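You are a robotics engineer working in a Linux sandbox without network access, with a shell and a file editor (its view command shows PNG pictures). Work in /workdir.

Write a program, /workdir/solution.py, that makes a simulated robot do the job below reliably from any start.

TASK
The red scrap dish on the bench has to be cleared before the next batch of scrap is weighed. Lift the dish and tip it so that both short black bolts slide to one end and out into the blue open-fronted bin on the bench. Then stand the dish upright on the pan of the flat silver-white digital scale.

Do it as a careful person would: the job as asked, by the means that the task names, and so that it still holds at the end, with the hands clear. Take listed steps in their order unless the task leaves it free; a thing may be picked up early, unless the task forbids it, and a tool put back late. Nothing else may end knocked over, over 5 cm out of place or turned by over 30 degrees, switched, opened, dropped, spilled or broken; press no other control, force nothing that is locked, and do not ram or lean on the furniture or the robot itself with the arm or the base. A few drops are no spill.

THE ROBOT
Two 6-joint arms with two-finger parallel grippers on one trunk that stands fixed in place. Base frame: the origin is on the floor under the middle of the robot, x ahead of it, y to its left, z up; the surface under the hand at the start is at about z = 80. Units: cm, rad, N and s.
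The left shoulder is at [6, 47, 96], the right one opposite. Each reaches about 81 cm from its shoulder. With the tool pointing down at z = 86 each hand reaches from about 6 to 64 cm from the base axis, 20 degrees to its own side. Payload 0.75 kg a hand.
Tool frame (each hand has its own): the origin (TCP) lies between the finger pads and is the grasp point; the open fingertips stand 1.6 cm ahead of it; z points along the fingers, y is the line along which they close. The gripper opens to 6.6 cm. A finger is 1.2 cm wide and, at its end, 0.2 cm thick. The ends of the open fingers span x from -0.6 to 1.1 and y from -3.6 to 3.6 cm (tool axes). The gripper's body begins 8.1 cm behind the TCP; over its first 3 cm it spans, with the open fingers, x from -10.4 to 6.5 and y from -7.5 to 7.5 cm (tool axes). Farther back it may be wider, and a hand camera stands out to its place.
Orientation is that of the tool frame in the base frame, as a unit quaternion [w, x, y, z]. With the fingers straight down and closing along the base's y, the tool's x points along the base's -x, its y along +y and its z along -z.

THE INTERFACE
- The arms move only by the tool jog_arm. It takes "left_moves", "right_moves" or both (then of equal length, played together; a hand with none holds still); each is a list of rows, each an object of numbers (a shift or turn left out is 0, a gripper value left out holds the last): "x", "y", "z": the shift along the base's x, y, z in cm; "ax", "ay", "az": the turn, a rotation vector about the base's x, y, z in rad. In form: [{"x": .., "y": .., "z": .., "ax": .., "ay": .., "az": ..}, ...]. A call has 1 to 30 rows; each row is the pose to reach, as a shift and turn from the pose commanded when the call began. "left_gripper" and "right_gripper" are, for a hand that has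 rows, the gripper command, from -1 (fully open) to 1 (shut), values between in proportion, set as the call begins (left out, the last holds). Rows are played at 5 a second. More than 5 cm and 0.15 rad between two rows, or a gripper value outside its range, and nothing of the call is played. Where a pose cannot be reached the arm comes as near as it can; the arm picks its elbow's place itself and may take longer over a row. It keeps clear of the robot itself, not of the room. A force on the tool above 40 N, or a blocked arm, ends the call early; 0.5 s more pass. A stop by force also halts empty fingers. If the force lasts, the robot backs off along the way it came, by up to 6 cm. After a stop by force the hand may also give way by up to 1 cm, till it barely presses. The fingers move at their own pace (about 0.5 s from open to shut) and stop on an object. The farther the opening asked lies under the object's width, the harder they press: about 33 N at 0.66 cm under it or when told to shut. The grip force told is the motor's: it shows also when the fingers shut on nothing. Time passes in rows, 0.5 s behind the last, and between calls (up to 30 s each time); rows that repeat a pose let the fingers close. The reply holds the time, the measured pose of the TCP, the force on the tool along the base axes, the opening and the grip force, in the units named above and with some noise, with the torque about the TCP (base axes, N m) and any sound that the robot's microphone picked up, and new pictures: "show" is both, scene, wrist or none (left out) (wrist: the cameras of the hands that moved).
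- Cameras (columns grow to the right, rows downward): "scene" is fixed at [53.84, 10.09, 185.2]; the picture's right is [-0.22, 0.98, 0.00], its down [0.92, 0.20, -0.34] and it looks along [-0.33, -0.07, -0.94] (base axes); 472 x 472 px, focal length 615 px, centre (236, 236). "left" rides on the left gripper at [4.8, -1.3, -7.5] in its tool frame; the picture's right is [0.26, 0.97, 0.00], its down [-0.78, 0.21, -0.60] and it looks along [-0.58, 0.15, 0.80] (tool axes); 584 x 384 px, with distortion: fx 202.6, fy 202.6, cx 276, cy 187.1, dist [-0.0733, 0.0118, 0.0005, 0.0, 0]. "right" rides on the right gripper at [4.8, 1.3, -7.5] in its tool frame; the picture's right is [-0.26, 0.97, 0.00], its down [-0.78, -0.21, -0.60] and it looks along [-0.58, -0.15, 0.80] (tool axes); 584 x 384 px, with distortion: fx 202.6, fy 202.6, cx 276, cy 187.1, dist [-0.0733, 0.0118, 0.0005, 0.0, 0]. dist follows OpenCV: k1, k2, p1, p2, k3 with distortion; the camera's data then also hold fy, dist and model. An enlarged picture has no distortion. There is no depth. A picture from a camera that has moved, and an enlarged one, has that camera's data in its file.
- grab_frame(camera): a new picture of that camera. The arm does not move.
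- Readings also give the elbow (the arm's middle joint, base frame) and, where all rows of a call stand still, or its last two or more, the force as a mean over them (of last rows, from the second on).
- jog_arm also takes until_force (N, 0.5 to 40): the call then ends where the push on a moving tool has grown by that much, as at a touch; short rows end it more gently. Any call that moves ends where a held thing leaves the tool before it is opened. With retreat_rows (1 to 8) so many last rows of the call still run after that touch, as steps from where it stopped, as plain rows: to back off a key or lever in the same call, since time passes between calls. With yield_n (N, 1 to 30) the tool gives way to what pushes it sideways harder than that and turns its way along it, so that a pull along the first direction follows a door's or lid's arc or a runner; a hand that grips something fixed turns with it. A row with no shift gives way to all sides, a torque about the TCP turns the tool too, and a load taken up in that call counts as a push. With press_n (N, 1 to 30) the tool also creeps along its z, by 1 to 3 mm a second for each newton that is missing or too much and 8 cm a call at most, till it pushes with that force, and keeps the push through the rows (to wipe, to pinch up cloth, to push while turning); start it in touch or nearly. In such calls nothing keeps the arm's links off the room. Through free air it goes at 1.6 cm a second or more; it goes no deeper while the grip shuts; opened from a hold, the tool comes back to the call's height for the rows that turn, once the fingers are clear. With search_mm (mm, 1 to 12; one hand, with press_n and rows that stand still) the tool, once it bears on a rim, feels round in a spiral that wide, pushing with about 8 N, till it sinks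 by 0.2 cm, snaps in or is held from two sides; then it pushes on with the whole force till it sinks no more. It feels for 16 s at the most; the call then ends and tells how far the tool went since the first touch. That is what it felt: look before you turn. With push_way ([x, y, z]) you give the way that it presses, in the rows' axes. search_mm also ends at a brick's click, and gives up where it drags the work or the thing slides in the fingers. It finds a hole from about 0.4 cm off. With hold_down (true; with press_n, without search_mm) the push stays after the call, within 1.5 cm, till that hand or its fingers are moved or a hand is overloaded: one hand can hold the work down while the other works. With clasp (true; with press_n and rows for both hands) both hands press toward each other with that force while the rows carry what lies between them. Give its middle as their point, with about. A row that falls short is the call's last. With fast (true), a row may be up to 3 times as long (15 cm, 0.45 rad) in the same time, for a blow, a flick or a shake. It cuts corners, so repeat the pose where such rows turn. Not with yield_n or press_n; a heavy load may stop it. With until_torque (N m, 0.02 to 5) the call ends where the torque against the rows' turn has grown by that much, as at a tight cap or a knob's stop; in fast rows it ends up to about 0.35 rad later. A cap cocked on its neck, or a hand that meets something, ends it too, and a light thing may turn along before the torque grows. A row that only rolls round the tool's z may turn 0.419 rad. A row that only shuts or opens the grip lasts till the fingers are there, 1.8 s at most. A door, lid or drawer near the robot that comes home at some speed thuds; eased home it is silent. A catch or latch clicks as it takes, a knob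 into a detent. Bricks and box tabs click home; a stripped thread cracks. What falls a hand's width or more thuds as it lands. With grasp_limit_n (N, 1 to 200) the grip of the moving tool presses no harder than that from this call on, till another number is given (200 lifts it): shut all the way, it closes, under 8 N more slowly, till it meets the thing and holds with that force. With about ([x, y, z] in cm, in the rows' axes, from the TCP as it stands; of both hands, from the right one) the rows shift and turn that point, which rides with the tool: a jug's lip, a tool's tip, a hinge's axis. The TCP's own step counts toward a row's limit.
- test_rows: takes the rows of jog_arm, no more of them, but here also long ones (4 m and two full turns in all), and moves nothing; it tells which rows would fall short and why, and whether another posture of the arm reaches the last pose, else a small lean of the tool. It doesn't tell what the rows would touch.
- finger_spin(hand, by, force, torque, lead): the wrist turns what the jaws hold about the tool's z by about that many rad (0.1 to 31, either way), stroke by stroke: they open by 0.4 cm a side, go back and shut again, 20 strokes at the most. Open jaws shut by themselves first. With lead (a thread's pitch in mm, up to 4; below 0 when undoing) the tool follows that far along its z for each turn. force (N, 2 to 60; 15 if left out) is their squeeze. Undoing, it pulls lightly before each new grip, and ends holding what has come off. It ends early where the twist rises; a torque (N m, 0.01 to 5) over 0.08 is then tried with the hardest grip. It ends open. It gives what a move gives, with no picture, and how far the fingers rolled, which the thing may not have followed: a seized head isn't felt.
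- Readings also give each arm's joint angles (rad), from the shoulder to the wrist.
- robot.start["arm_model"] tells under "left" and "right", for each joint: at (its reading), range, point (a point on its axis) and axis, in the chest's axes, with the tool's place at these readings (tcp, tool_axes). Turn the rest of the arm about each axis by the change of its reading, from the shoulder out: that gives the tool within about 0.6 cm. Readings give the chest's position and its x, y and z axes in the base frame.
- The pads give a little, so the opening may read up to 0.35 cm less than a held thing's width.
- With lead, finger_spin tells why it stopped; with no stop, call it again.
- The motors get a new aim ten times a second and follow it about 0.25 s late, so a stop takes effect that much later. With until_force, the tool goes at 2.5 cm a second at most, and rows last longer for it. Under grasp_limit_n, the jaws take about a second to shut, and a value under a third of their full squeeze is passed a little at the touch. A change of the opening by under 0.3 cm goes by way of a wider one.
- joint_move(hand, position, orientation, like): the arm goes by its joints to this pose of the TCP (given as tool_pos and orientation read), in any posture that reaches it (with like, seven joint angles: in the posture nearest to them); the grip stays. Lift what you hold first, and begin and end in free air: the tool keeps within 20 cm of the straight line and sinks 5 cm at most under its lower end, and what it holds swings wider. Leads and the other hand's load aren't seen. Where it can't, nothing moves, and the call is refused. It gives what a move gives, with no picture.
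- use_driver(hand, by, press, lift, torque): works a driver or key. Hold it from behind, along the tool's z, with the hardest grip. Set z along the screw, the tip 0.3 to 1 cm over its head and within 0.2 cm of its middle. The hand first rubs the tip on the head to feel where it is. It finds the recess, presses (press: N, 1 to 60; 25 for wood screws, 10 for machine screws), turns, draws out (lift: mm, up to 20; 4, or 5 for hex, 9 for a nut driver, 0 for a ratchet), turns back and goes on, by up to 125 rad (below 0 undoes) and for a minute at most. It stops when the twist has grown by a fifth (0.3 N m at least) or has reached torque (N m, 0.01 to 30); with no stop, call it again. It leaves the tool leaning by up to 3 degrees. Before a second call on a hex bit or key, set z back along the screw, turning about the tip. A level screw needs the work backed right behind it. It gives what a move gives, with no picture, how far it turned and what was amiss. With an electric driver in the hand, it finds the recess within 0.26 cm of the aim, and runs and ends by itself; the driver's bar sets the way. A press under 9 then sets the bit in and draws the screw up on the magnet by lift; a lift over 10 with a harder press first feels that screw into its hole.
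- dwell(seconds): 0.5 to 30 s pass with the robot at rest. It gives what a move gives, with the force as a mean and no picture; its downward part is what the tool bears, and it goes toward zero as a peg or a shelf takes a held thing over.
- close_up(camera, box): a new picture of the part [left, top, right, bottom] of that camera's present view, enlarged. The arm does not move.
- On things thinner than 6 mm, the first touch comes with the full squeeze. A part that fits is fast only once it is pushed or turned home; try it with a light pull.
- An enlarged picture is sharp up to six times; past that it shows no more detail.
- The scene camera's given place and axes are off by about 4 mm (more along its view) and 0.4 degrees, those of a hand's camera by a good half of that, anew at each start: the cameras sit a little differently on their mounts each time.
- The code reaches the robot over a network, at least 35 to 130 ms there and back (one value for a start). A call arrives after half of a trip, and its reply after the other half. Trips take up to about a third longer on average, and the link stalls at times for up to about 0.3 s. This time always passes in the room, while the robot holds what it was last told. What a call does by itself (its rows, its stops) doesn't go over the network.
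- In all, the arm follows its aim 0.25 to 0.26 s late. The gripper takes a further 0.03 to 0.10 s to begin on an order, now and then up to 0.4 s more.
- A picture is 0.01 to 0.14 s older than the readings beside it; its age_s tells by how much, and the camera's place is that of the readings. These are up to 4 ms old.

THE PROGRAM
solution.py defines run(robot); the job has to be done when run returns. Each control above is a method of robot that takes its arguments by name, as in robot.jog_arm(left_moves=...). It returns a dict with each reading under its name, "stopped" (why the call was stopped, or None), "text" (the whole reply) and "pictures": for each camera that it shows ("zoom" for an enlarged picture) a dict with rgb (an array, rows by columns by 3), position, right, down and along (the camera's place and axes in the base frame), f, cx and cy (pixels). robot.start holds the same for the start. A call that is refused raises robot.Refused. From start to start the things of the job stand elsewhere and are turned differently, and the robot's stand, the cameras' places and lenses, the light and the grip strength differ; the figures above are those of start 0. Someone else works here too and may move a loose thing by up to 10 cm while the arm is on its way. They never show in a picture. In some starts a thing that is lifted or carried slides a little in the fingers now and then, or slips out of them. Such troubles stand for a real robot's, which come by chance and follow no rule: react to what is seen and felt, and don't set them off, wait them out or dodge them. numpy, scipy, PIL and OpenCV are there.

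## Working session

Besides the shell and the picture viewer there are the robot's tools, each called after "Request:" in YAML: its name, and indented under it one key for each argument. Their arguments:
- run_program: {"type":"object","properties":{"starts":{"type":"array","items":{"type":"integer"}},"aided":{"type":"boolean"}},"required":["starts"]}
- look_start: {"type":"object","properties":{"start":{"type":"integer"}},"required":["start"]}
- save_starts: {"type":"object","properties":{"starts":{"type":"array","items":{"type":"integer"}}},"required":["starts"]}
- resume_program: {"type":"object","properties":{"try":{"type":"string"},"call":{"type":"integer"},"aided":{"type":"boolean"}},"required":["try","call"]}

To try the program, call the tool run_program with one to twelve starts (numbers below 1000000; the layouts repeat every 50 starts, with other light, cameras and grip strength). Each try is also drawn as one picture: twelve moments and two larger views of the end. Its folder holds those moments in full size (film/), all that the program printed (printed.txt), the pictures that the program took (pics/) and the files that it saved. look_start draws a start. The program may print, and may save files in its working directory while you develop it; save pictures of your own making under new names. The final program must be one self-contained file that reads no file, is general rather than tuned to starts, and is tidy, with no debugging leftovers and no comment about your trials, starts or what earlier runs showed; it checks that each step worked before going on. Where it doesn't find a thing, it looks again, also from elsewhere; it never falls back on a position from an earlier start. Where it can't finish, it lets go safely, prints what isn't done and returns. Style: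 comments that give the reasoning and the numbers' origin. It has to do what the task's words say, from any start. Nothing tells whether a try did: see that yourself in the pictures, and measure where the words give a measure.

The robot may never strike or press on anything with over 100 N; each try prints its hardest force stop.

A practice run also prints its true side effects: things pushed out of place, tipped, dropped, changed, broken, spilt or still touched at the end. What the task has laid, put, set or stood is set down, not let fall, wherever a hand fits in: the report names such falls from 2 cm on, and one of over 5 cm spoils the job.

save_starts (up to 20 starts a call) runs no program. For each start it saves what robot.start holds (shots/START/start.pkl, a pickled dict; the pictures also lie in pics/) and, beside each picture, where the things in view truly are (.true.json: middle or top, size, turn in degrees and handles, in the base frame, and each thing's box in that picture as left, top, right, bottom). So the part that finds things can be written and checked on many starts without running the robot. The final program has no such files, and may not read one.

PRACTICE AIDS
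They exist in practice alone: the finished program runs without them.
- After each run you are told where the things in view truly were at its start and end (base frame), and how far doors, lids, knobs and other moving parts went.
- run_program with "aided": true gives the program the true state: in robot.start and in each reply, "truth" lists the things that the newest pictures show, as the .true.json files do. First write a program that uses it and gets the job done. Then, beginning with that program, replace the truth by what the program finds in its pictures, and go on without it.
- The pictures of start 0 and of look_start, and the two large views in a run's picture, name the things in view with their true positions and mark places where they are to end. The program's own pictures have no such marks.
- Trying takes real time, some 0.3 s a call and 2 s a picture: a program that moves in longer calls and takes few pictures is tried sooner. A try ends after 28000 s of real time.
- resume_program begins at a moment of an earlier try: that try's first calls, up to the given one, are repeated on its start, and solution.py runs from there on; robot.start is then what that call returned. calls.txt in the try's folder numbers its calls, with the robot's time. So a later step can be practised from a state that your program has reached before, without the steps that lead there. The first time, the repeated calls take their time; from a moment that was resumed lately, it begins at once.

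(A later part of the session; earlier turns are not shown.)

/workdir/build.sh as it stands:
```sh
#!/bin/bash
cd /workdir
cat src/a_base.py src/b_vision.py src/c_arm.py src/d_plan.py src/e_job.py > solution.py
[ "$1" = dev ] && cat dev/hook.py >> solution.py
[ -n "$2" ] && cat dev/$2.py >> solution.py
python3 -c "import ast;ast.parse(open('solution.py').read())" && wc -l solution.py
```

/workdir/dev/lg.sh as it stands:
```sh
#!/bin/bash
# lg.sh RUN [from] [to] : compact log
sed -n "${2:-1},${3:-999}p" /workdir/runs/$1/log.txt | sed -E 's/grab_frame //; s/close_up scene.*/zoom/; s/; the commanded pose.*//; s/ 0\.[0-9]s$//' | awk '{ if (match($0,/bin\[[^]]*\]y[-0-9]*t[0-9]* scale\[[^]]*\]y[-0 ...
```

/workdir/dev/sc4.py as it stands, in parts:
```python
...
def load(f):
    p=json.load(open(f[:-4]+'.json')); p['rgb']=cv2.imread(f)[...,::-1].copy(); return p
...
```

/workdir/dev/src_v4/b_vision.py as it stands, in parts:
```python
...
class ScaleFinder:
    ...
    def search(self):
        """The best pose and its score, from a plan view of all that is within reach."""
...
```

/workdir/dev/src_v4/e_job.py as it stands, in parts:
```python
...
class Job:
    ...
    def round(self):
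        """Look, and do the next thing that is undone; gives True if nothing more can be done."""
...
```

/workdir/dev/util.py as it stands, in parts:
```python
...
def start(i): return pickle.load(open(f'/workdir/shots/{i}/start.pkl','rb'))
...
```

```bash
cd /workdir && ./build.sh && W=200 dev/lg.sh 063_start550 1 260
```

```text
1534 solution.py
> round
 1 l 14 t 3.4 [5.96,23.9,106.31] F [0.4,-11.9,7.7] q [0.01,1.6,0.01] w 6.6 0.0  
 2 r 14 t 6.9 [6.09,-24.02,106.33] F [1.6,11.3,6.9] q [0.02,1.6,-0.01] w 6.6 0.1  
 3 scene dish[35.0,5.0,81.5]y-90t0 bin[33.1,24.4,83.7]y-103t0 scale[36.0,-17.0,80.9]y-90t0 b[[35.0,6.5,81.6],[35.0,3.5,81.6]]
 = find_standing dish [35.0,7.1,80.0]y90t0 1.00
 4 zoom
 = bolts_in_dish [[34.8,8.7,81.6],[34.8,5.6,81.6]]
 = find_standing bin [33.0,26.5,80.0]y-104t0 1.00
 = search [35.6,-14.9,80.0]y-90t0 0.97 2.8s
 = find_scale [35.6,-14.9,80.0]y-90t0 2.8s
 5 scene dish[35.0,5.0,81.5]y-90t0 
 = bolts_on_bench 
 = note_strays []
> take left
 6 l 13 t 16.2 [30.8,5.95,90.87] F [-13.8,26.6,-2.6] q [-0.22,1.97,-0.49] w 2.38 0.0  
 7 left dish[35.0,5.0,81.5]y-90t0 
 = track dish [34.9,3.9,79.5]y88t2 1.00
 8 l 4 t 17.9 [31.02,2.62,86.54] F [-12.5,29.9,-0.6] q [-0.27,1.99,-0.5] w 2.38 0.0  
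 9 left dish[35.0,5.0,81.5]y-90t0 
 = track dish [35.0,3.9,79.4]y88t2 1.00
 10 l 1 t 18.9 [30.77,2.74,84.25] F [10.6,-23.1,-0.1] q [-0.26,1.93,-0.49] w 2.38 0.1  
 11 left dish[35.0,5.0,81.5]y-90t0 
 = track dish [35.0,4.0,79.4]y87t2 0.91
 12 scene dish[35.0,5.0,81.5]y-90t0 
 = track bin [33.0,26.5,80.0]y-104t0 0.99
 = bin_moved False
 = find_scale [35.5,-14.9,80.0]y-90t0
 = scale_moved False
 = bolts_on_bench 
 = note_strays []
 13 l 4 t 21.4 [30.71,2.88,82.07] F [6.5,-15.9,0.3] q [-0.26,1.85,-0.47] w 2.38 0.0  
 14 left dish[35.0,5.0,81.5]y-90t0 
 = track dish [34.9,4.0,79.4]y87t2 0.79
 15 l 5 t 23.5 [30.72,2.9,82.08] F [3.3,-11.1,0.6] q [-0.26,1.85,-0.47] w 0.17 33.1  
 16 l 5 t 25.3 [30.64,2.96,85.08] F [7.5,-15.0,-4.7] q [-0.26,1.96,-0.5] w 0.17 33.4  
 17 left dish[34.8,5.1,84.5]y-90t1  b[[34.8,6.6,84.7],[34.8,3.6,84.6]]
 = track dish [34.7,4.2,82.4]y86t3 1.00
 = measure_hold [-1.6,3.8,2.8] lean 32 roll 2 twist 0
 = take [-1.5,3.8,2.6] lean 30 roll 0 twist 0 1.1s
 18 scene dish[34.8,5.1,84.5]y-90t1 
 = track bin [33.0,26.5,80.0]y-104t0 0.96
 = bin_moved False
 19 l 13 t 29.3 [27.8,20.53,93.87] F [6.1,-13.3,-0.6] q [-0.35,1.61,-0.75] w 0.17 33.3  
> tip left
 20 left dish[31.9,21.7,92.2]y-105t5  b[[32.3,23.2,92.3],[31.6,20.3,92.4]]
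 = track dish [31.7,20.8,90.2]y71t4 1.00
 = measure_hold [-1.8,3.7,3.5] lean 37 roll 3 twist -0
!!! the dish has slid too far to be tipped
 21 l 1 t 30.4 [27.68,20.8,94.65] F [-1.2,0.0,-9.5] q [-0.35,1.64,-0.76] w 0.17 33.4  
> round
 22 l 3 t 31.6 [27.84,20.58,97.62] F [-0.5,0.4,-9.5] q [-0.36,1.72,-0.8] w 0.17 33.2  
 23 left dish[31.9,21.7,95.4]y-104t7  b[[32.3,23.2,95.4],[31.5,20.3,95.6]]
 = track dish [31.6,20.7,93.4]y71t7 1.00
 = measure_hold [-1.8,3.7,3.9] lean 39 roll 3 twist -0
 24 scene dish[31.9,21.7,95.4]y-104t7  b[[32.3,23.2,95.4],[31.5,20.3,95.7]]
 = track bin [32.9,26.3,80.0]y-103t0 0.83
 = bin_moved False
 = find_scale [35.6,-14.9,80.0]y-90t0
 = scale_moved False
 = bolts_on_bench 
 = note_strays []
> stand left
 25 scene dish[31.9,21.7,95.4]y-104t7  b[[32.3,23.2,95.5],[31.5,20.3,95.7]]
 = track bin [32.9,26.3,80.0]y-103t0 0.83
 = bin_moved False
 = find_scale [35.6,-14.9,80.0]y-90t0
 = scale_moved False
 = bolts_on_bench 
 = note_strays []
 26 l 29 t 39.7 [38.66,6.04,87.91] F [3.7,-1.0,4.6] q [0.76,1.06,1.35] w 0.16 33.2  
 27 left dish[34.7,6.8,85.5]y63t4  b[[34.0,5.5,85.5],[35.4,8.1,85.7]]
 = track dish [34.8,6.5,83.1]y-120t7 1.00
 = measure_hold [-2.0,3.6,4.6] lean 45 roll 3 twist 0
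 28 scene dish[34.7,6.8,85.5]y63t4 
 = track bin [33.1,26.7,80.0]y-102t0 1.00
 = bin_moved False
 = find_scale [35.6,-14.9,80.0]y-90t0
 = scale_moved False
 = bolts_on_bench 
 = note_strays []
 29 zoom
 = track dish [34.7,8.8,85.1]y-117t5 1.00
 = true_offset [-0.1,2.3,2.0] seen in bin [16.9,5.9,6.6]
 30 l 3 t 42.1 [38.67,4.01,87.08] F [-15.0,12.7,1.2] q [0.83,1.07,1.34] w 0.16 33.2  
 31 scene dish[34.6,4.6,84.9]y63t1  b[[34.0,3.2,85.0],[35.3,5.9,85.0]]
 = track bin [33.1,26.7,80.0]y-103t0 1.00
 = bin_moved False
 = find_scale [35.6,-14.9,80.0]y-90t0
 = scale_moved False
 = bolts_on_bench 
 = note_strays []
> lower left
 32 l 1 t 43.7 [38.61,3.9,86.91] F [-8.4,8.3,2.6] q [0.84,1.07,1.34] w 0.16 33.1  
 33 l 1 t 44.5 [38.6,3.87,86.54] F [-8.3,7.7,3.8] q [0.84,1.07,1.34] w 0.16 33.3  
 34 l 1 t 45.3 [38.68,3.79,86.18] F [-1.9,3.4,3.9] q [0.84,1.06,1.32] w 0.16 32.6  
 35 l 1 t 46.3 [38.69,3.68,85.92] F [2.6,-1.2,5.3] q [0.85,1.05,1.31] w 0.16 33.1  
 36 l 1 t 47.1 [38.71,3.63,85.49] F [4.4,-0.9,3.5] q [0.85,1.04,1.31] w 0.16 32.9  
 37 l 1 t 47.9 [38.71,3.64,85.16] F [3.9,-2.8,3.8] q [0.86,1.04,1.3] w 0.16 33.0  
 38 l 1 t 48.8 [38.64,3.65,84.63] F [-0.3,0.4,4.0] q [0.86,1.03,1.29] w 0.16 33.2  
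 39 l 1 t 49.6 [38.64,3.65,84.23] F [-2.5,3.8,4.3] q [0.87,1.03,1.29] w 0.16 33.4  
 40 l 1 t 50.4 [38.65,3.63,83.91] F [-2.6,3.9,4.9] q [0.87,1.03,1.28] w 0.16 33.5  
 41 l 1 t 51.2 [38.7,3.53,83.76] F [3.6,0.5,6.1] q [0.87,1.02,1.27] w 0.16 33.2  
 42 l 1 t 52.1 [38.74,3.44,83.75] F [1.1,0.3,8.7] q [0.88,1.02,1.26] w 0.16 33.6  
 43 l 1 t 52.9 [38.8,3.31,83.73] F [0.4,1.9,11.6] q [0.89,1.01,1.26] w 0.16 32.8  
 44 l 1 t 53.7 [38.8,3.3,83.73] F [5.7,-4.3,7.0] q [0.89,1.01,1.26] w 0.16 33.1  
 45 l 5 t 55.5 [38.64,3.57,83.31] F [4.1,-2.5,3.8] q [0.88,1.0,1.26] w 2.37 0.0  
 46 l 6 t 57.4 [38.25,3.94,88.7] F [-1.1,0.2,-9.4] q [0.81,1.12,1.41] w 2.37 0.0  
 47 l 23 t 62.6 [5.76,23.68,106.35] F [1.5,-12.2,5.7] q [0.02,1.59,0.0] w 2.37 0.0  
 48 scene dish[34.8,3.9,81.5]y63t0  b[[34.1,2.5,81.6],[35.5,5.2,81.6]]
 = find_standing dish [34.8,6.0,80.0]y63t0 1.00
 49 zoom
 = bolts_in_dish [[35.3,7.3,81.6],[33.9,4.6,81.6]]
 = find_standing bin [33.0,26.6,80.0]y-103t0 1.00
 = find_scale [35.6,-14.9,80.0]y-90t0
 50 scene dish[34.8,3.9,81.5]y63t0 
 = bolts_on_bench 
 = note_strays []
> take left
 51 l 13 t 70.4 [30.09,6.89,90.59] F [-8.8,21.9,-2.4] q [-0.37,1.7,-0.83] w 2.37 0.0  
 52 left dish[34.8,3.9,81.5]y63t0 
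 = track dish [34.6,2.5,79.7]y60t5 1.00
 53 l 4 t 72.1 [30.61,3.86,86.84] F [-7.7,20.7,1.4] q [-0.4,1.56,-0.8] w 2.37 0.1  
 54 left dish[34.8,3.9,81.5]y63t0 
 = track dish [34.5,2.6,79.7]y59t3 1.00
 55 l 2 t 73.3 [30.34,3.36,85.36] F [-7.1,21.6,2.3] q [-0.41,1.55,-0.8] w 2.37 0.1  
 56 left dish[34.8,3.9,81.5]y63t0 
 = track dish [34.5,2.6,79.6]y59t3 0.98
 57 scene dish[34.8,3.9,81.5]y63t0 
 = track bin [33.0,26.5,80.0]y-104t0 0.97
 = bin_moved False
 = find_scale [35.5,-14.9,80.0]y-89t0
 = scale_moved False
 = bolts_on_bench 
 = note_strays []
 58 l 5 t 75.9 [30.34,2.93,82.45] F [2.8,-4.5,5.9] q [-0.41,1.49,-0.77] w 2.37 0.1  
 59 l 1 t 76.7 [30.19,3.32,81.87] F [2.5,-7.4,5.1] q [-0.41,1.48,-0.77] w 2.37 0.1  
 60 left dish[34.8,3.9,81.5]y63t0 
 = track dish [34.5,2.7,79.6]y60t2 0.86
 61 l 5 t 78.8 [30.19,3.35,81.83] F [-3.4,7.7,3.4] q [-0.41,1.48,-0.77] w 0.21 33.3  
 62 l 5 t 80.4 [29.91,4.12,83.7] F [0.0,1.3,-9.1] q [-0.41,1.56,-0.8] w 0.21 32.9  
 63 left dish[34.4,4.6,83.4]y63t2  b[[33.8,3.3,83.5],[35.1,5.9,83.6]]
 = track dish [34.2,3.6,81.5]y58t3 1.00
 = measure_hold [-1.7,3.9,2.4] lean 30 roll 2 twist -0
 = take [-1.5,3.8,2.6] lean 30 roll 0 twist 0 1.3s
 64 scene dish[34.4,4.6,83.4]y63t2 
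 = track bin [33.0,26.5,80.0]y-104t0 0.99
 = bin_moved False
 65 l 12 t 84.1 [27.8,20.4,93.39] F [7.2,-17.2,-2.4] q [-0.34,1.56,-0.77] w 0.21 33.0  
> tip left
 66 left dish[32.1,21.7,92.7]y74t5  b[[33.6,17.3,92.5],[34.3,19.3,92.1]]
 = track dish [31.9,20.8,90.7]y69t2 1.00
 = measure_hold [-1.8,3.8,2.6] lean 30 roll 3 twist -0
 67 scene dish[32.1,21.7,92.7]y74t6 
 = track bin [32.9,26.4,80.0]y-104t0 1.00
 = bin_moved False
 68 zoom
 = track dish [31.9,23.4,92.5]y74t5 1.00
 = true_offset [-0.2,2.7,1.7] seen in bin [-1.6,0.1,15.4]
 69 l 16 t 88.7 [29.52,24.17,97.46] F [4.4,-3.0,2.1] q [0.73,1.27,-1.86] w 0.21 33.1  
LIP tilt 70 71 true [-1.7,0.6,11.6] read [-1.2,0.5,11.1] aim [-1.1,0.8,10.9] axis [-0.13,-0.99,0.02] bolts [[1.2,3.1,14.3],[1.1,2.9,12.1]]
 70 left dish[33.0,23.0,95.8]y86t71  b[[35.8,22.5,94.3],[35.7,22.7,92.1]]
 = track dish [32.3,21.2,94.9]y74t70 1.00
 = measure_hold [-1.7,3.8,2.5] lean 31 roll 2 twist -1
 71 scene dish[33.0,23.0,95.8]y86t71 
 = track bin [33.0,26.7,80.0]y-103t0 1.00
 = bin_moved False
 72 zoom
 = track dish [32.4,23.5,95.7]y85t70 1.00
 = true_offset [-0.2,2.4,0.9] seen in bin [-1.4,0.3,12.1]
 73 l 12 t 92.6 [30.81,23.78,96.28] F [1.2,-1.9,4.2] q [1.05,1.36,-2.22] w 0.21 32.9  ['heard: thud']
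LIP tilt 90 91 true [0.6,2.0,10.1] read [1.1,1.7,9.6] aim [1.2,1.8,9.1] axis [-0.13,-0.99,0.0] bolts [[-4.2,1.9,1.8],[2.5,4.1,10.9]]
 74 scene dish[34.4,21.9,95.1]y172t91  b[[36.0,28.2,81.7],[36.5,21.0,90.9]]
 = track bin [33.1,26.6,80.0]y-103t0 1.00
 = bin_moved False
 75 zoom
 = track dish [33.7,22.3,96.2]y150t89 0.96
 = true_offset [0.0,2.3,1.7] seen in bin [1.0,1.8,11.2]
 76 l 16 t 97.1 [31.42,27.36,95.22] F [-10.7,-0.4,5.6] q [1.29,1.81,-2.66] w 0.21 32.9  ['heard: thud']
LIP tilt 125 126 true [0.7,1.6,10.1] read [1.4,0.8,9.4] aim [1.3,1.5,9.1] axis [-0.14,-0.99,0.02] bolts [[-4.4,2.0,1.7],[-2.9,5.0,1.4]]
 78 l 25 t 104.5 [28.07,20.65,95.73] F [-5.7,13.4,-2.4] q [-0.33,1.59,-0.79] w 0.21 32.9  
 79 left dish[32.3,22.0,94.7]y75t5  b[[36.0,28.2,81.7],[38.6,26.1,81.4]]
 = track dish [32.1,21.0,92.7]y70t3 1.00
 = measure_hold [-1.9,3.7,2.9] lean 32 roll 2 twist -0
 = bolts_in_dish []
> stand left
 80 scene dish[32.3,22.0,94.7]y75t5 
 = track bin [32.9,26.3,80.0]y-103t0 0.78
 = bin_moved False
 = find_scale [35.5,-14.9,80.0]y-90t0
 = scale_moved False
 = bolts_on_bench 
 = note_strays []
 81 l 12 t 108.7 [26.8,4.33,87.07] F [2.5,-5.4,5.4] q [-0.16,1.95,-0.4] w 0.21 33.4  
 82 left dish[30.8,7.0,86.3]y94t4 
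 = track dish [30.6,6.2,84.0]y90t2 1.00
 = measure_hold [-2.0,3.8,2.9] lean 33 roll 3 twist -0
 83 scene dish[30.7,7.0,86.3]y94t4 
 = track bin [33.0,26.5,80.0]y-104t0 1.00
 = bin_moved False
 = find_scale [35.5,-14.9,80.0]y-90t0
 = scale_moved False
 = bolts_on_bench 
 = note_strays []
 84 zoom
 = track dish [30.7,8.7,86.2]y94t3 1.00
 = true_offset [0.1,2.5,2.2] seen in bin [17.9,1.8,7.7]
 85 l 3 t 111.3 [26.75,1.87,86.27] F [-7.5,21.8,-2.0] q [-0.18,2.18,-0.42] w 0.21 33.4  
 86 scene dish[30.8,4.5,85.6]y94t4 
 = track bin [33.0,26.5,80.0]y-104t0 1.00
 = bin_moved False
 = find_scale [35.6,-14.9,80.0]y-90t0
 = scale_moved False
 = bolts_on_bench 
 = note_strays []
> lower left
 87 l 1 t 112.8 [26.64,1.98,85.78] F [4.3,-8.2,2.2] q [-0.19,2.18,-0.42] w 0.21 33.1  
 88 l 1 t 113.7 [26.54,2.07,85.09] F [4.7,-12.8,1.7] q [-0.18,2.16,-0.42] w 0.21 32.5  
 89 l 1 t 114.5 [26.47,2.24,84.15] F [7.9,-19.9,-1.5] q [-0.18,2.14,-0.41] w 0.21 33.5  
 90 l 1 t 115.5 [26.56,1.94,84.58] F [3.9,-7.5,1.6] q [-0.18,2.14,-0.41] w 0.21 33.5  
 91 l 1 t 116.3 [26.54,2.01,83.99] F [4.8,-12.8,0.8] q [-0.18,2.13,-0.41] w 0.21 33.0  
 92 l 1 t 117.2 [26.55,2.02,83.78] F [-1.1,2.2,2.0] q [-0.18,2.12,-0.41] w 0.21 33.9  
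 93 l 1 t 118.0 [26.53,2.04,83.12] F [5.5,-14.2,1.2] q [-0.18,2.1,-0.4] w 0.21 32.9  
 94 l 1 t 118.8 [26.42,2.22,82.32] F [5.0,-15.0,-0.5] q [-0.18,2.08,-0.39] w 0.21 32.8  
 95 l 1 t 119.6 [26.41,2.23,82.14] F [9.8,-27.9,3.8] q [-0.18,2.07,-0.39] w 0.22 32.7  
 96 l 1 t 120.5 [26.43,2.21,82.15] F [-4.5,11.4,3.3] q [-0.18,2.07,-0.39] w 0.22 32.8  
 97 l 1 t 121.3 [26.48,2.1,81.98] F [-0.9,1.5,3.4] q [-0.18,2.06,-0.38] w 0.17 32.9  
 98 l 1 t 122.1 [26.5,2.08,81.92] F [0.3,-3.5,7.9] q [-0.18,2.05,-0.38] w 0.17 32.8  
 99 l 1 t 122.9 [26.51,2.06,81.91] F [0.8,-6.2,13.0] q [-0.18,2.05,-0.38] w 0.17 33.0  
 100 l 1 t 123.8 [26.59,1.85,82.0] F [-4.9,13.2,4.1] q [-0.18,2.07,-0.38] w 0.18 33.0  
 101 l 5 t 125.7 [26.49,1.79,81.9] F [-3.6,8.8,2.5] q [-0.17,2.06,-0.39] w 2.39 0.0  
> round
 102 l 6 t 127.3 [26.41,2.17,85.21] F [-1.8,8.1,-12.0] q [-0.19,2.18,-0.42] w 2.39 0.0  
!!! the left hand did not get where it was sent
> round
 103 l 6 t 128.3 [26.28,2.54,87.11] F [11.3,-28.7,-3.4] q [-0.19,2.18,-0.42] w 2.39 0.1  
!!! the left hand did not get where it was sent
> round
 104 l 6 t 129.1 [26.33,2.5,87.41] F [-2.6,6.9,-10.7] q [-0.19,2.18,-0.42] w 2.39 0.1  
!!! the left hand did not get where it was sent
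> round
 105 l 6 t 130.2 [26.19,2.86,89.14] F [11.6,-32.1,-1.7] q [-0.19,2.19,-0.42] w 2.39 0.0  
!!! the left hand did not get where it was sent
> round
 106 l 6 t 131.1 [26.18,2.89,89.59] F [11.2,-29.7,-2.3] q [-0.19,2.19,-0.42] w 2.39 0.0  
!!! the left hand did not get where it was sent
> round
 107 l 6 t 131.9 [26.08,2.96,89.99] F [3.6,-7.9,-8.0] q [-0.19,2.19,-0.42] w 2.39 0.2  
!!! the left hand did not get where it was sent
> round
 108 l 6 t 132.8 [26.13,2.98,90.92] F [11.5,-30.5,-1.9] q [-0.19,2.19,-0.43] w 2.39 0.2  
!!! the left hand did not get where it was sent
> round
 109 l 13 t 136.0 [6.16,23.72,107.97] F [1.3,-9.9,6.7] q [-0.02,1.63,0.01] w 2.39 0.0  
 110 scene dish[30.6,4.6,81.5]y95t0 
 = find_standing dish [30.6,6.7,80.0]y94t0 1.00
 111 zoom
 = bolts_in_dish []
 = find_standing bin [33.0,26.5,80.0]y-104t0 1.00
 = find_scale [35.5,-14.9,80.0]y-90t0
 112 scene dish[30.6,4.6,81.5]y95t0 
```

```bash
cd /workdir && W=200 dev/lg.sh 063_start550 260 330; python3 - <<'E'
import pickle,glob,numpy as np
f=sorted(glob.glob('shots/550/start.pkl'))[0]
s=pickle.load(open(f,'rb'))
print(s['arm_model']['left']['range'])
E
cat src/a_base.py | head -150
```

```text
 112 scene dish[30.6,4.6,81.5]y95t0 bin[33.1,24.4,83.7]y-103t0 scale[36.0,-17.0,80.9]y-90t0 b[[36.0,28.2,81.7],[38.6,26.1,81.4]]
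 = bolts_on_bench 
 = note_strays []
> count_binned
 113 scene dish[30.6,4.6,81.5]y95t0 
 = track bin [33.0,26.5,80.0]y-104t0 1.00
 114 zoom
 = bolts_in_bin [[35.8,30.4,81.2],[38.5,28.6,81.2]]
> take right
 115 r 26 t 143.8 [26.56,4.28,90.68] F [-7.6,-15.6,0.2] q [0.35,0.77,2.39] w 2.41 0.0  
 116 right dish[30.6,4.6,81.5]y95t0 
 = track dish [29.5,4.4,80.0]y87t6 1.00
 117 r 3 t 145.4 [26.19,3.14,87.37] F [4.0,8.6,1.3] q [0.55,0.62,2.35] w 2.41 0.1  
 118 right dish[37.1,-1.2,81.5]y95t0 
 = track dish [29.5,4.4,80.0]y87t6 0.00
!!! the dish is not where it was
> round
 119 r 6 t 147.4 [26.18,2.92,93.56] F [-0.1,0.1,-9.5] q [0.43,0.81,2.51] w 2.41 0.0  
 120 r 28 t 153.7 [6.0,-23.82,106.49] F [1.2,13.4,5.6] q [0.02,1.6,-0.01] w 2.41 0.2  
 121 scene dish[37.1,-1.2,81.5]y95t0 
 = find_standing dish [37.1,0.9,80.0]y95t0 1.00
 122 zoom
 = bolts_in_dish []
 = find_standing bin [33.0,26.6,80.0]y-104t0 1.00
 = find_scale [35.5,-14.8,80.0]y-90t0
 123 scene dish[37.1,-1.2,81.5]y95t0 
 = bolts_on_bench 
 = note_strays []
> take right
 124 r 26 t 161.0 [32.88,-1.59,90.92] F [-10.5,-13.4,1.2] q [0.44,0.82,2.15] w 2.41 0.1  
 125 right dish[37.1,-1.2,81.5]y95t0 
 = track dish [36.1,-1.3,80.1]y87t6 1.00
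 126 r 3 t 162.5 [33.08,-2.52,88.19] F [2.1,1.6,6.0] q [0.65,0.69,2.09] w 2.41 0.0  
 127 right dish[37.1,-1.2,81.5]y95t0 
 = track dish [36.5,-1.4,80.1]y87t7 1.00
 128 r 2 t 163.8 [33.04,-2.98,86.4] F [2.1,2.2,6.1] q [0.69,0.68,2.04] w 2.41 0.1  
 129 right dish[37.1,-1.2,81.5]y95t0 
 = track dish [36.8,-1.5,80.1]y87t6 1.00
 130 r 1 t 164.9 [33.34,-3.36,85.94] F [-9.4,-9.5,1.7] q [0.68,0.68,2.03] w 2.41 0.0  
 131 right dish[37.1,-1.2,81.5]y95t0 
 = track dish [36.9,-1.5,80.1]y87t6 1.00
 132 r 1 t 166.0 [33.61,-3.11,86.26] F [-10.9,-12.3,2.3] q [0.67,0.69,2.04] w 2.41 0.1  
 133 right dish[37.1,-1.2,81.5]y95t0 
 = track dish [36.8,-1.4,80.1]y87t6 1.00
 134 scene dish[37.1,-1.2,81.5]y95t0 
 = track bin [33.0,26.5,80.0]y-104t0 0.98
 = bin_moved False
 = search None 0.00 2.2s
 = find_scale None 2.2s
 = scale_moved False 2.2s
 = bolts_on_bench 
 = note_strays []
 135 r 5 t 170.4 [33.97,-2.79,83.44] F [1.8,2.5,5.1] q [0.74,0.64,1.96] w 2.41 0.0  
 136 r 1 t 171.3 [33.68,-3.23,82.83] F [3.6,2.6,4.9] q [0.75,0.62,1.95] w 2.41 0.1  
 137 right dish[37.1,-1.2,81.5]y95t0 
 = track dish [37.2,-1.6,80.1]y87t6 1.00
 138 r 5 t 173.4 [33.65,-3.24,82.79] F [2.5,1.0,6.4] q [0.75,0.62,1.95] w 0.18 33.2  
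 139 r 5 t 175.0 [33.26,-3.81,84.47] F [-0.7,-1.6,-10.0] q [0.65,0.7,2.06] w 0.18 32.9  
 140 right dish[36.6,-1.9,83.0]y95t3 
 = track dish [36.6,-2.3,81.6]y87t9 1.00
 = measure_hold [-1.8,3.6,2.3] lean 30 roll -1 twist 1
 = take [-1.5,3.8,2.6] lean 30 roll 0 twist 0 3.6s
> stand right
 141 scene dish[36.6,-1.9,83.0]y95t3 
 = track bin [33.0,26.5,80.0]y-104t0 0.99
 = bin_moved False
 = search None 0.00 2.4s
 = find_scale None 2.4s
 = scale_moved False 2.4s
 = bolts_on_bench 
 = note_strays []
[[-3.05433, 3.05433], [-1.81514, 1.22173], [0.0, 0.0], [0.03491, 3.10669], [-3.05433, 3.05433], [-1.8326, 2.19911], [-3.05433, 3.05433]]
"""Tip the two bolts from the red dish into the blue bin, then stand the dish on the scale.

The dish (8 cm across) is wider than the gripper opens, so it is pinched by a long wall.
One arm cannot span both the bin and the scale, so the dish changes hands on the bench.
Each round begins with a fresh look and does the next thing that is still undone; a thing
that was moved or a dish that slipped is thus met by the same code as the plain case.
A bolt that was spilled on the bench is laid back into the dish and tipped out again.

Lengths are in cm, angles in rad, poses are 4 x 4 matrices in the base frame.
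"""
from contextlib import suppress
from copy import copy
from dataclasses import dataclass
from functools import partial
from itertools import product

import cv2
import numpy as np
from numpy.linalg import inv, norm
from scipy.optimize import least_squares
from scipy.spatial.transform import Rotation

X, Y, Z = np.eye(3)
DEG = np.pi / 180


class Setback(Exception):
    """A step did not work out; the job goes on from a fresh look."""


# ---------------------------------------------------------------- geometry

def turn(vector):
    return cv2.Rodrigues(np.asarray(vector, float))[0]


def spin(axis, angles):
    """Rotation matrices about one axis for an array of angles."""
    return Rotation.from_rotvec(np.outer(angles, axis)).as_matrix()


def rotvec(matrix):
    return Rotation.from_matrix(matrix).as_rotvec()


def pose(position, axes=np.eye(3)):
    T = np.eye(4)
    T[:3, :3], T[:3, 3] = axes, position
    return T


def level(x, y, z, yaw):
    return pose((x, y, z), turn(Z * yaw))


def raised(T, height):
    return pose(Z * height) @ T


def apply(T, points):
    return np.asarray(points) @ T[:3, :3].T + T[:3, 3]


def yaw_of(T):
    return np.arctan2(T[1, 0], T[0, 0])


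def tilt_of(T):
    return np.arccos(np.clip(T[2, 2], -1, 1))


def wrap(angle):
    return (angle + np.pi) % (2 * np.pi) - np.pi


def apart(A, B):
    """Distance and angle between two poses."""
    return norm(A[:3, 3] - B[:3, 3]), norm(rotvec(A[:3, :3] @ B[:3, :3].T))


def blend(A, B, share):
    axes = turn(share * rotvec(B[:3, :3] @ A[:3, :3].T)) @ A[:3, :3]
    return pose(A[:3, 3] + share * (B[:3, 3] - A[:3, 3]), axes)


def corners(xs, ys, zs):
    return np.array(list(product(xs, ys, zs)), float)


def ring(half_x, half_y, radius, z):
    """Points round a level rectangle with rounded corners."""
    angle = (np.linspace(0, 1, 5) + np.arange(4)[:, None]).ravel() * np.pi / 2
    x = np.repeat([1, -1, -1, 1], 5) * (half_x - radius) + radius * np.cos(angle)
    y = np.repeat([1, 1, -1, -1], 5) * (half_y - radius) + radius * np.sin(angle)
    return np.c_[x, y, np.full(20, z)]


def outside(shape, points):
    """How far 2-D points lie outside the convex hull of a 2-D shape (below 0 inside)."""
    hull = shape[cv2.convexHull(shape.astype(np.float32), returnPoints=False)[:, 0]]
    edge = np.roll(hull, -1, 0) - hull
    normal = np.c_[edge[:, 1], -edge[:, 0]] / (norm(edge, axis=1, keepdims=True) + 1e-12)
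    return (points @ normal.T - (hull * normal).sum(1)).max(-1)


def corner_gap(a, b):
    """Distance from a square corner, given the distances from its two faces (below 0 inside)."""
    return np.hypot(np.maximum(a, 0), np.maximum(b, 0)) + np.minimum(np.maximum(a, b), 0)


def ground_gap(points, T, size):
    """Level distance of points from the ground plan of a box that stands at T."""
    over = np.abs(apply(inv(T), points)) - np.array(size) / 2
    return corner_gap(over[..., 0], over[..., 1])


# ---------------------------------------------------------------- the things
# Sizes are the things' own, details are measured in enlarged pictures. Each thing's frame
# lies in the middle of its underside.

BENCH = 80.0
DISH_SIZE = (10.0, 8.0, 3.0)
DISH_WALL = 0.3
DISH = np.vstack([ring(5 - inset, 4 - inset, 1.1 - inset, z)    # rim and foot are rounded
                  for inset, z in ((0.12, 3.0), (0, 2.9), (0, 0.5), (0.15, 0.15), (0.5, 0))])
BIN_SIZE = (12.1, 16.5, 7.5)             # over the rails along its sides
BIN = np.vstack([corners((-5.5, 5.5), (-5.9, 8.25), (0.0,)),       # floor
                 corners((-5.5, 5.5), (-8.25,), (3.4,)),           # low, sloping front at -y
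                 corners((-6.05, 6.05), (-4.7, 8.25), (7.4,))])    # rails
BIN_MOUTH = np.vstack([corners((-5.2, 5.2), (-7.9,), (3.4,)),
                       corners((-5.2, 5.2), (-4.7, 7.9), (7.4,))])
SCALE_SIZE = (17.0, 22.0, 1.8)
SCALE_CORNER = 2.2
BUTTON = np.array([5.5, -8.6, 1.8])      # the dark tare button, which must not be pressed
PAN = np.array([0.0, 1.8, 1.8])          # middle of the weighing area, clear of the display
BOLTS = 2
BOLT_RADIUS = 0.9                        # of its flange; it is 2.5 cm long
FINGERTIP = 1.6                          # ahead of the TCP


def hand_parts(opening):
    """Corners of the hand's convex parts in tool axes, fingers first (from side views of it)."""
    parts = []
    for side in (-1, 1):
        def section(xs, ys, z):
            return corners(xs, side * (opening / 2 + np.array(ys)), (z,))
        waist = section((-2.3, 2.1), (0.5, 2.6), -3.6)
        parts.append(np.vstack([section((-0.6, 0.6), (0, 0.2), FINGERTIP), waist]))
        parts.append(np.vstack([waist, section((-2.7, 3.0), (0.7, 3.0), -5.0),
                                section((-2.7, 3.0), (0.8, 3.0), -6.0),
```

```bash
cd /workdir && ls shots | wc -l && ls dev/*.py | tr '\n' ' ' && python3 - <<'E'
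import re,glob,numpy as np
rows=[]
for f in sorted(glob.glob('runs/*/log.txt')):
    L=open(f).read().split('\n')
    sc=None; tr=None; side=None; want=False
    for l in L:
        m=re.search(r'= find_standing dish \[([-\d.]+), ([-\d.]+), ([-\d.]+)\]',l)
        if m: sc=np.array(list(map(float,m.groups()))); tr_at=tr
        m=re.search(r' dish\[([-\d.]+), ([-\d.]+), ([-\d.]+)\]y',l)
        if m: tr=np.array(list(map(float,m.groups())))
        m=re.match(r'> take (\w+)',l)
        if m: side=m.group(1); want=True
        m=re.search(r'= track dish \[([-\d.]+), ([-\d.]+), ([-\d.]+)\]y\S+ ([\d.]+)',l)
        if m and want:
            want=False
            h=np.array(list(map(float,m.groups()[:3])))
            if float(m.group(4))>0.6 and tr is not None and tr_at is not None and np.linalg.norm(tr-tr_at)<0.3:
                rows.append((f.split('/')[1],side,h-sc,sc[:2]-tr[:2],h[:2]-tr[:2]))
print(len(rows))
seen={}
for r in rows: seen[(r[0].split('start')[1],r[1])]=r
R=list(seen.values())
d=np.array([np.linalg.norm(r[2]) for r in R]); print(len(R),np.percentile(d,[50,75,90,95,99,100]).round(2))
print('scene err sd',np.std([r[3] for r in R],axis=0),'hand',np.mean([r[4] for r in R],axis=0),np.std([r[4] for r in R],axis=0))
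for r in sorted(R,key=lambda r:-np.linalg.norm(r[2]))[:10]: print(r[0],r[1],r[2].round(1),r[3].round(1),r[4].round(1))
E
```

```text
180
dev/bd.py dev/chk.py dev/clear.py dev/ed.py dev/events.py dev/ex.py dev/exp1.py dev/exp2.py dev/exp3.py dev/exp4.py dev/fr.py dev/geo.py dev/hook.py dev/kin.py dev/lib0.py dev/lib1.py dev/lip.py dev/mc.py dev/mc2.py dev/mont.py dev/nudge.py dev/sc1.py dev/sc2.py dev/sc3.py dev/sc4.py dev/scenes.py dev/slides.py dev/solution_037.py dev/solution_052.py dev/solution_062.py dev/spill.py dev/t1.py dev/t10.py dev/t11.py dev/t12.py dev/t13.py dev/t14.py dev/t15.py dev/t16.py dev/t17.py dev/t18.py dev/t19.py dev/t2.py dev/t20.py dev/t21.py dev/t22.py dev/t23.py dev/t24.py dev/t25.py dev/t26.py dev/t27.py dev/t28.py dev/t29.py dev/t3.py dev/t30.py dev/t31.py dev/t32.py dev/t33.py dev/t34.py dev/t35.py dev/t36.py dev/t37.py dev/t38.py dev/t39.py dev/t4.py dev/t40.py dev/t41.py dev/t42.py dev/t43.py dev/t44.py dev/t45.py dev/t46.py dev/t47.py dev/t48.py dev/t5.py dev/t50.py dev/t51.py dev/t52.py dev/t53.py dev/t54.py dev/t55.py dev/t56.py dev/t57.py dev/t58.py dev/t59.py dev/t6.py dev/t7.py dev/t8.py dev/t9.py dev/tab.py dev/util.py dev/zs.py 443
218 [0.94 1.28 1.74 1.91 2.54 3.52]
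scene err sd [0.48144797 0.51900016] hand [0.01743119 0.02431193] [0.32898064 0.59447435]
063_start550 left [-0.2 -3.5 -0.3] [0.  2.1] [-0.2 -1.4]
031_start153 right [-0.2  2.7  0.6] [ 0.6 -1.2] [0.4 1.5]
019_start62 right [0.1 1.1 2.3] [ 0.5 -0.5] [0.6 0.6]
048_start3 right [-1.   2.1  0.8] [ 0.5 -0.7] [-0.5  1.4]
063_start550 right [-1.  -2.2  0.1] [0.  2.1] [-1.  -0.1]
051_start85 left [-1.3 -1.8  0. ] [0.4 0.2] [-0.9 -1.6]
035_start327 left [-0.8  1.7 -1. ] [ 0.7 -0.7] [-0.1  1. ]
016_start106 right [ 0.2 -1.9 -0.8] [-0.5  0.5] [-0.3 -1.4]
031_start174 left [0.  1.8 0.9] [ 0.6 -0.9] [0.6 0.9]
061_start592 left [-0.2  1.6 -1.1] [ 0.  -0.3] [-0.2  1.3]
```

```bash
cd /workdir && sed -n 1,215p src/b_vision.py
```

```text
# ---------------------------------------------------------------- seeing

class View:
    """A picture with its camera. `robot_parts` are convex point sets that block the view."""

    slack = 0.02      # round their outlines: 1.7 cm at the arms' distance from the scene camera
    standing = (5.0, 5.0, 0.05, 0.005, 0.005, 0.5)    # spread of a thing that stands level
    reach = np.inf    # how far away a thing may be for its place to be trusted

    def __init__(self, camera, picture, robot_parts):
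        self.camera, self.robot_parts, self.cover = camera, robot_parts, []
        self.rgb = cv2.GaussianBlur(picture["rgb"].astype(np.float32), (0, 0), 0.7)
        axes = np.c_[picture["right"], picture["down"], picture["along"]]
        self.T = pose(picture["position"], Rotation.from_matrix(axes).as_matrix())
        self.K = np.array([[picture["f"], 0, picture["cx"]],
                           [0, picture.get("fy", picture["f"]), picture["cy"]], [0, 0, 1.0]])
        self.dist = np.array(picture.get("dist", np.zeros(5)), float)
        self.size = np.array(self.rgb.shape[1::-1])

    def past(self, dish):
        """The same view, for things that a dish at this pose may cover."""
        view = copy(self)
        view.cover = [] if dish is None else [apply(dish, DISH)]
        return view

    def flatten(self, points):
        """Base-frame points on the ideal image plane at distance 1."""
        seen = (np.asarray(points) - self.T[:3, 3]) @ self.T[:3, :3]
        return seen[..., :2] / np.maximum(seen[..., 2:], 0.3)

    def pixels(self, points):
        flat = self.flatten(points)
        r2 = np.minimum((flat ** 2).sum(-1, keepdims=True), 5)    # the lens model's range
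        flat = flat * (1 + self.dist[0] * r2 + self.dist[1] * r2 ** 2)
        return flat * self.K.diagonal()[:2] + self.K[:2, 2]

    def undistort(self, pixels):
        pixels = np.asarray(pixels, float).reshape(-1, 1, 2)
        return cv2.undistortPointsIter(pixels, self.K, self.dist, None, None, (3, 20, 1e-6))[:, 0]

    def on_plane(self, pixels, z):
        flat = self.undistort(pixels)
        rays = np.c_[flat, np.ones(len(flat))] @ self.T[:3, :3].T
        return self.T[:3, 3] + rays * (z - self.T[2, 3]) / np.minimum(rays[:, 2:], -1e-3)

    def distance(self, point):
        return norm(point - self.T[:3, 3])

    def sample(self, image, points):
        """The image's values where a 2-D array of base-frame points is seen."""
        return cv2.remap(image, self.pixels(points).astype(np.float32), None, cv2.INTER_LINEAR,
                         borderMode=cv2.BORDER_REPLICATE)

    def clear(self, pixels):
        """Which pixels lie within the picture and are not covered."""
        flat = self.undistort(pixels)

        def under(shapes):
            return np.any([outside(self.flatten(s), flat) < self.slack for s in shapes], axis=0)

        covered = (under(self.robot_parts) & self.opaque(pixels)) | under(self.cover)
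        return ((pixels > 2) & (pixels < self.size - 3)).all(1) & ~covered

    def opaque(self, pixels):
        return True

    def dark(self):
        """Fingers and bolts reach grey level 100 in bright light; the bench has 150 and more."""
        return self.rgb.max(-1) < 130

    def excess(self, channel):
        """How far one colour stands out over the others, in grey levels."""
        return self.rgb[..., channel] - np.delete(self.rgb, channel, -1).max(-1)

    def tint(self, channel):
        """The same as a share of the brightness; the 15 calms the grain in the dark."""
        return self.excess(channel) / (self.rgb[..., channel] + 15)


class HandView(View):
    """The fingers are so near the lens that its mount's play shifts them by 30 pixels.
    So they are given a wide outline, of which only the dark grey part counts as finger."""

    slack = 0.1
    standing = (5.0, 5.0, 1.5, 0.1, 0.1, 0.5)    # the hand's read pose is off by up to 6 degrees
    reach = 36.0                                 # farther off, that makes more than 4 cm

    def opaque(self, pixels):
        finger = self.dark() & (self.excess(0) < RED_DISH.excess)
        columns, rows = np.clip(pixels, 0, self.size - 1).astype(int).T
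        return cv2.dilate(finger.astype(np.uint8), np.ones((7, 7), np.uint8))[rows, columns] > 0


@dataclass(frozen=True)
class Thing:
    shape: np.ndarray
    channel: int
    tint: float       # halfway between the grey bench (under 0.1) and the thing's palest wall
    excess: float     # more than its reflection on the fingers (25 for the dish) shows
    area: tuple       # least and most cm^2 that it covers, seen from above


RED_DISH = Thing(DISH, 0, 0.24, 38, (22, 140))
BLUE_BIN = Thing(BIN, 2, 0.20, 8, (70, 400))


def patches(view, thing):
    """Outlines (in pixels) of the patches of the thing's colour, largest first."""
    mask = (view.tint(thing.channel) > thing.tint) & (view.excess(thing.channel) > thing.excess)
    mask = cv2.morphologyEx(mask.astype(np.uint8), cv2.MORPH_OPEN, np.ones((2, 2), np.uint8))

    def pure(contour):
        # In the dish and the bin the middle channel lies at most 0.22 of the way up from the
        # lowest to the highest; in sky-blue and steel-blue things it lies at 0.32 and more.
        inside = cv2.fillPoly(np.zeros_like(mask), [contour], 1) & mask
        low, middle, high = np.sort(np.median(view.rgb[inside > 0], axis=0))
        return middle - low < 0.27 * (high - low)

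    found = cv2.findContours(mask, cv2.RETR_EXTERNAL, cv2.CHAIN_APPROX_NONE)[0]
    found = sorted((c for c in found if len(c) > 30 and pure(c)), key=cv2.contourArea, reverse=True)
    return [c[:, 0].astype(float) for c in found[:8]]


def fit_outline(view, thing, outline, guess, spread):
    """The pose near `guess` whose silhouette fits the outline, and the share of it that does.

    `spread` tells how far the guess may be off along and about the thing's own x, y and z.
    """
    step = np.roll(outline, -3, 0) - np.roll(outline, 3, 0)
    outward = np.c_[-step[:, 1], step[:, 0]] / (norm(step, axis=1, keepdims=True) + 1e-9)
    edge = (outline + 0.4 * outward)[::max(1, len(outline) // 200)]    # contours run inside
    flat, true_edge = view.undistort(edge), view.clear(edge)
    if true_edge.sum() < 20:
        return guess, 0.0
    distance = view.distance(guess[:3, 3])
    grain = max(0.05, 0.7 * distance / view.K[0, 0])

    def moved(change):
        return guess @ pose(change[:3], turn(change[3:]))

    def gaps(change):
        return outside(view.flatten(apply(moved(change), thing.shape)), flat) * distance

    def misfit(change, scale):
        # Whatever covers the thing draws its outline inward, never outward: so points far
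        # inside are forgiven and points outside are not.
        gap = gaps(change) / scale
        cost = np.where(gap > 0, 2 * np.sqrt(1 + gap ** 2) - 2, np.log1p(gap ** 2) * true_edge)
        return np.r_[np.sign(gap) * np.sqrt(cost), 2 * change / spread]

    change = np.zeros(6)
    for scale in (6 * grain, grain):
        change = least_squares(misfit, change, x_scale=[1, 1, 1, 0.2, 0.2, 0.2],
                               args=(scale,), max_nfev=25, ftol=1e-4).x
    gap = gaps(change)
    counted = true_edge | (gap > 3 * grain)
    return moved(change), float(np.mean(np.abs(gap[counted]) < 3 * grain))


HAND_EYE = (4.0, 4.0, 4.0, 0.15, 0.15, 0.3)       # what a hand camera's read pose may be off
KNOWN_TILT = (4.0, 4.0, 4.0, 0.02, 0.02, 0.3)     # close by, the outline does not tell the tilt
PINCHED = (1.0, 0.15, 0.6, 0.03, 0.2, 0.03)       # a pinched wall can only slide in its plane
IN_AIR = (3.0, 3.0, 3.0, 0.1, 0.1, 0.1)


def beyond(view, thing, T, outline):
    """How far (cm) the points of an outline lie outside the silhouette of the thing at T."""
    shape = view.flatten(apply(T, thing.shape))
    return outside(shape, view.undistort(outline)) * view.distance(T[:3, 3])


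def find_standing(view, thing, other_than=None):
    """Search a whole picture for a thing on the bench; gives its pose and the fit's share.

    Patches that the thing would account for at the pose `other_than` are passed over.
    """
    best, best_share = None, 0.0
    height = thing.shape[:, 2].max()
    for outline in patches(view, thing):
        ground = view.on_plane(outline, BENCH + height / 2)[:, :2].astype(np.float32)
        (x, y), sides, angle = cv2.minAreaRect(ground)
        if (not thing.area[0] < sides[0] * sides[1] < thing.area[1]
                or view.distance((x, y, BENCH)) > view.reach
                or other_than is not None and beyond(view, thing, other_than, outline).max() < 1):
            continue
        for quarter in range(4 if thing is BLUE_BIN else 2):
            guess = level(x, y, BENCH, (angle + 90 * quarter) * DEG)
            T, share = fit_outline(view, thing, outline, guess, view.standing)
            if share > best_share:
                best, best_share = T, share
    return best, best_share


def track(view, thing, guess, spread):
    """Fit a thing that should be near `guess`; gives its pose and the fit's share."""
    for outline in patches(view, thing):
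        if np.median(beyond(view, thing, guess, outline)) < 3:
            # Bays in the outline are highlights, bolts or the robot, never the thing's edge.
            flat = view.undistort(outline)
            return fit_outline(view, thing, outline[outside(flat, flat) * view.K[0, 0] > -4],
                               guess, spread)
    return guess, 0.0


class ScaleFinder:
    """The scale has the bench's own grey, so it is known by its edge and its dark button."""

    unseen = 0.7    # the mark (0 to 1) for a feature that cannot show: neither for nor against

    def __init__(self, view):
        self.view = view
        self.grey = np.log(view.rgb.mean(-1) + 10)
        self.white = np.percentile(self.grey, 99.5) - 0.03    # glare clips to this and more
```

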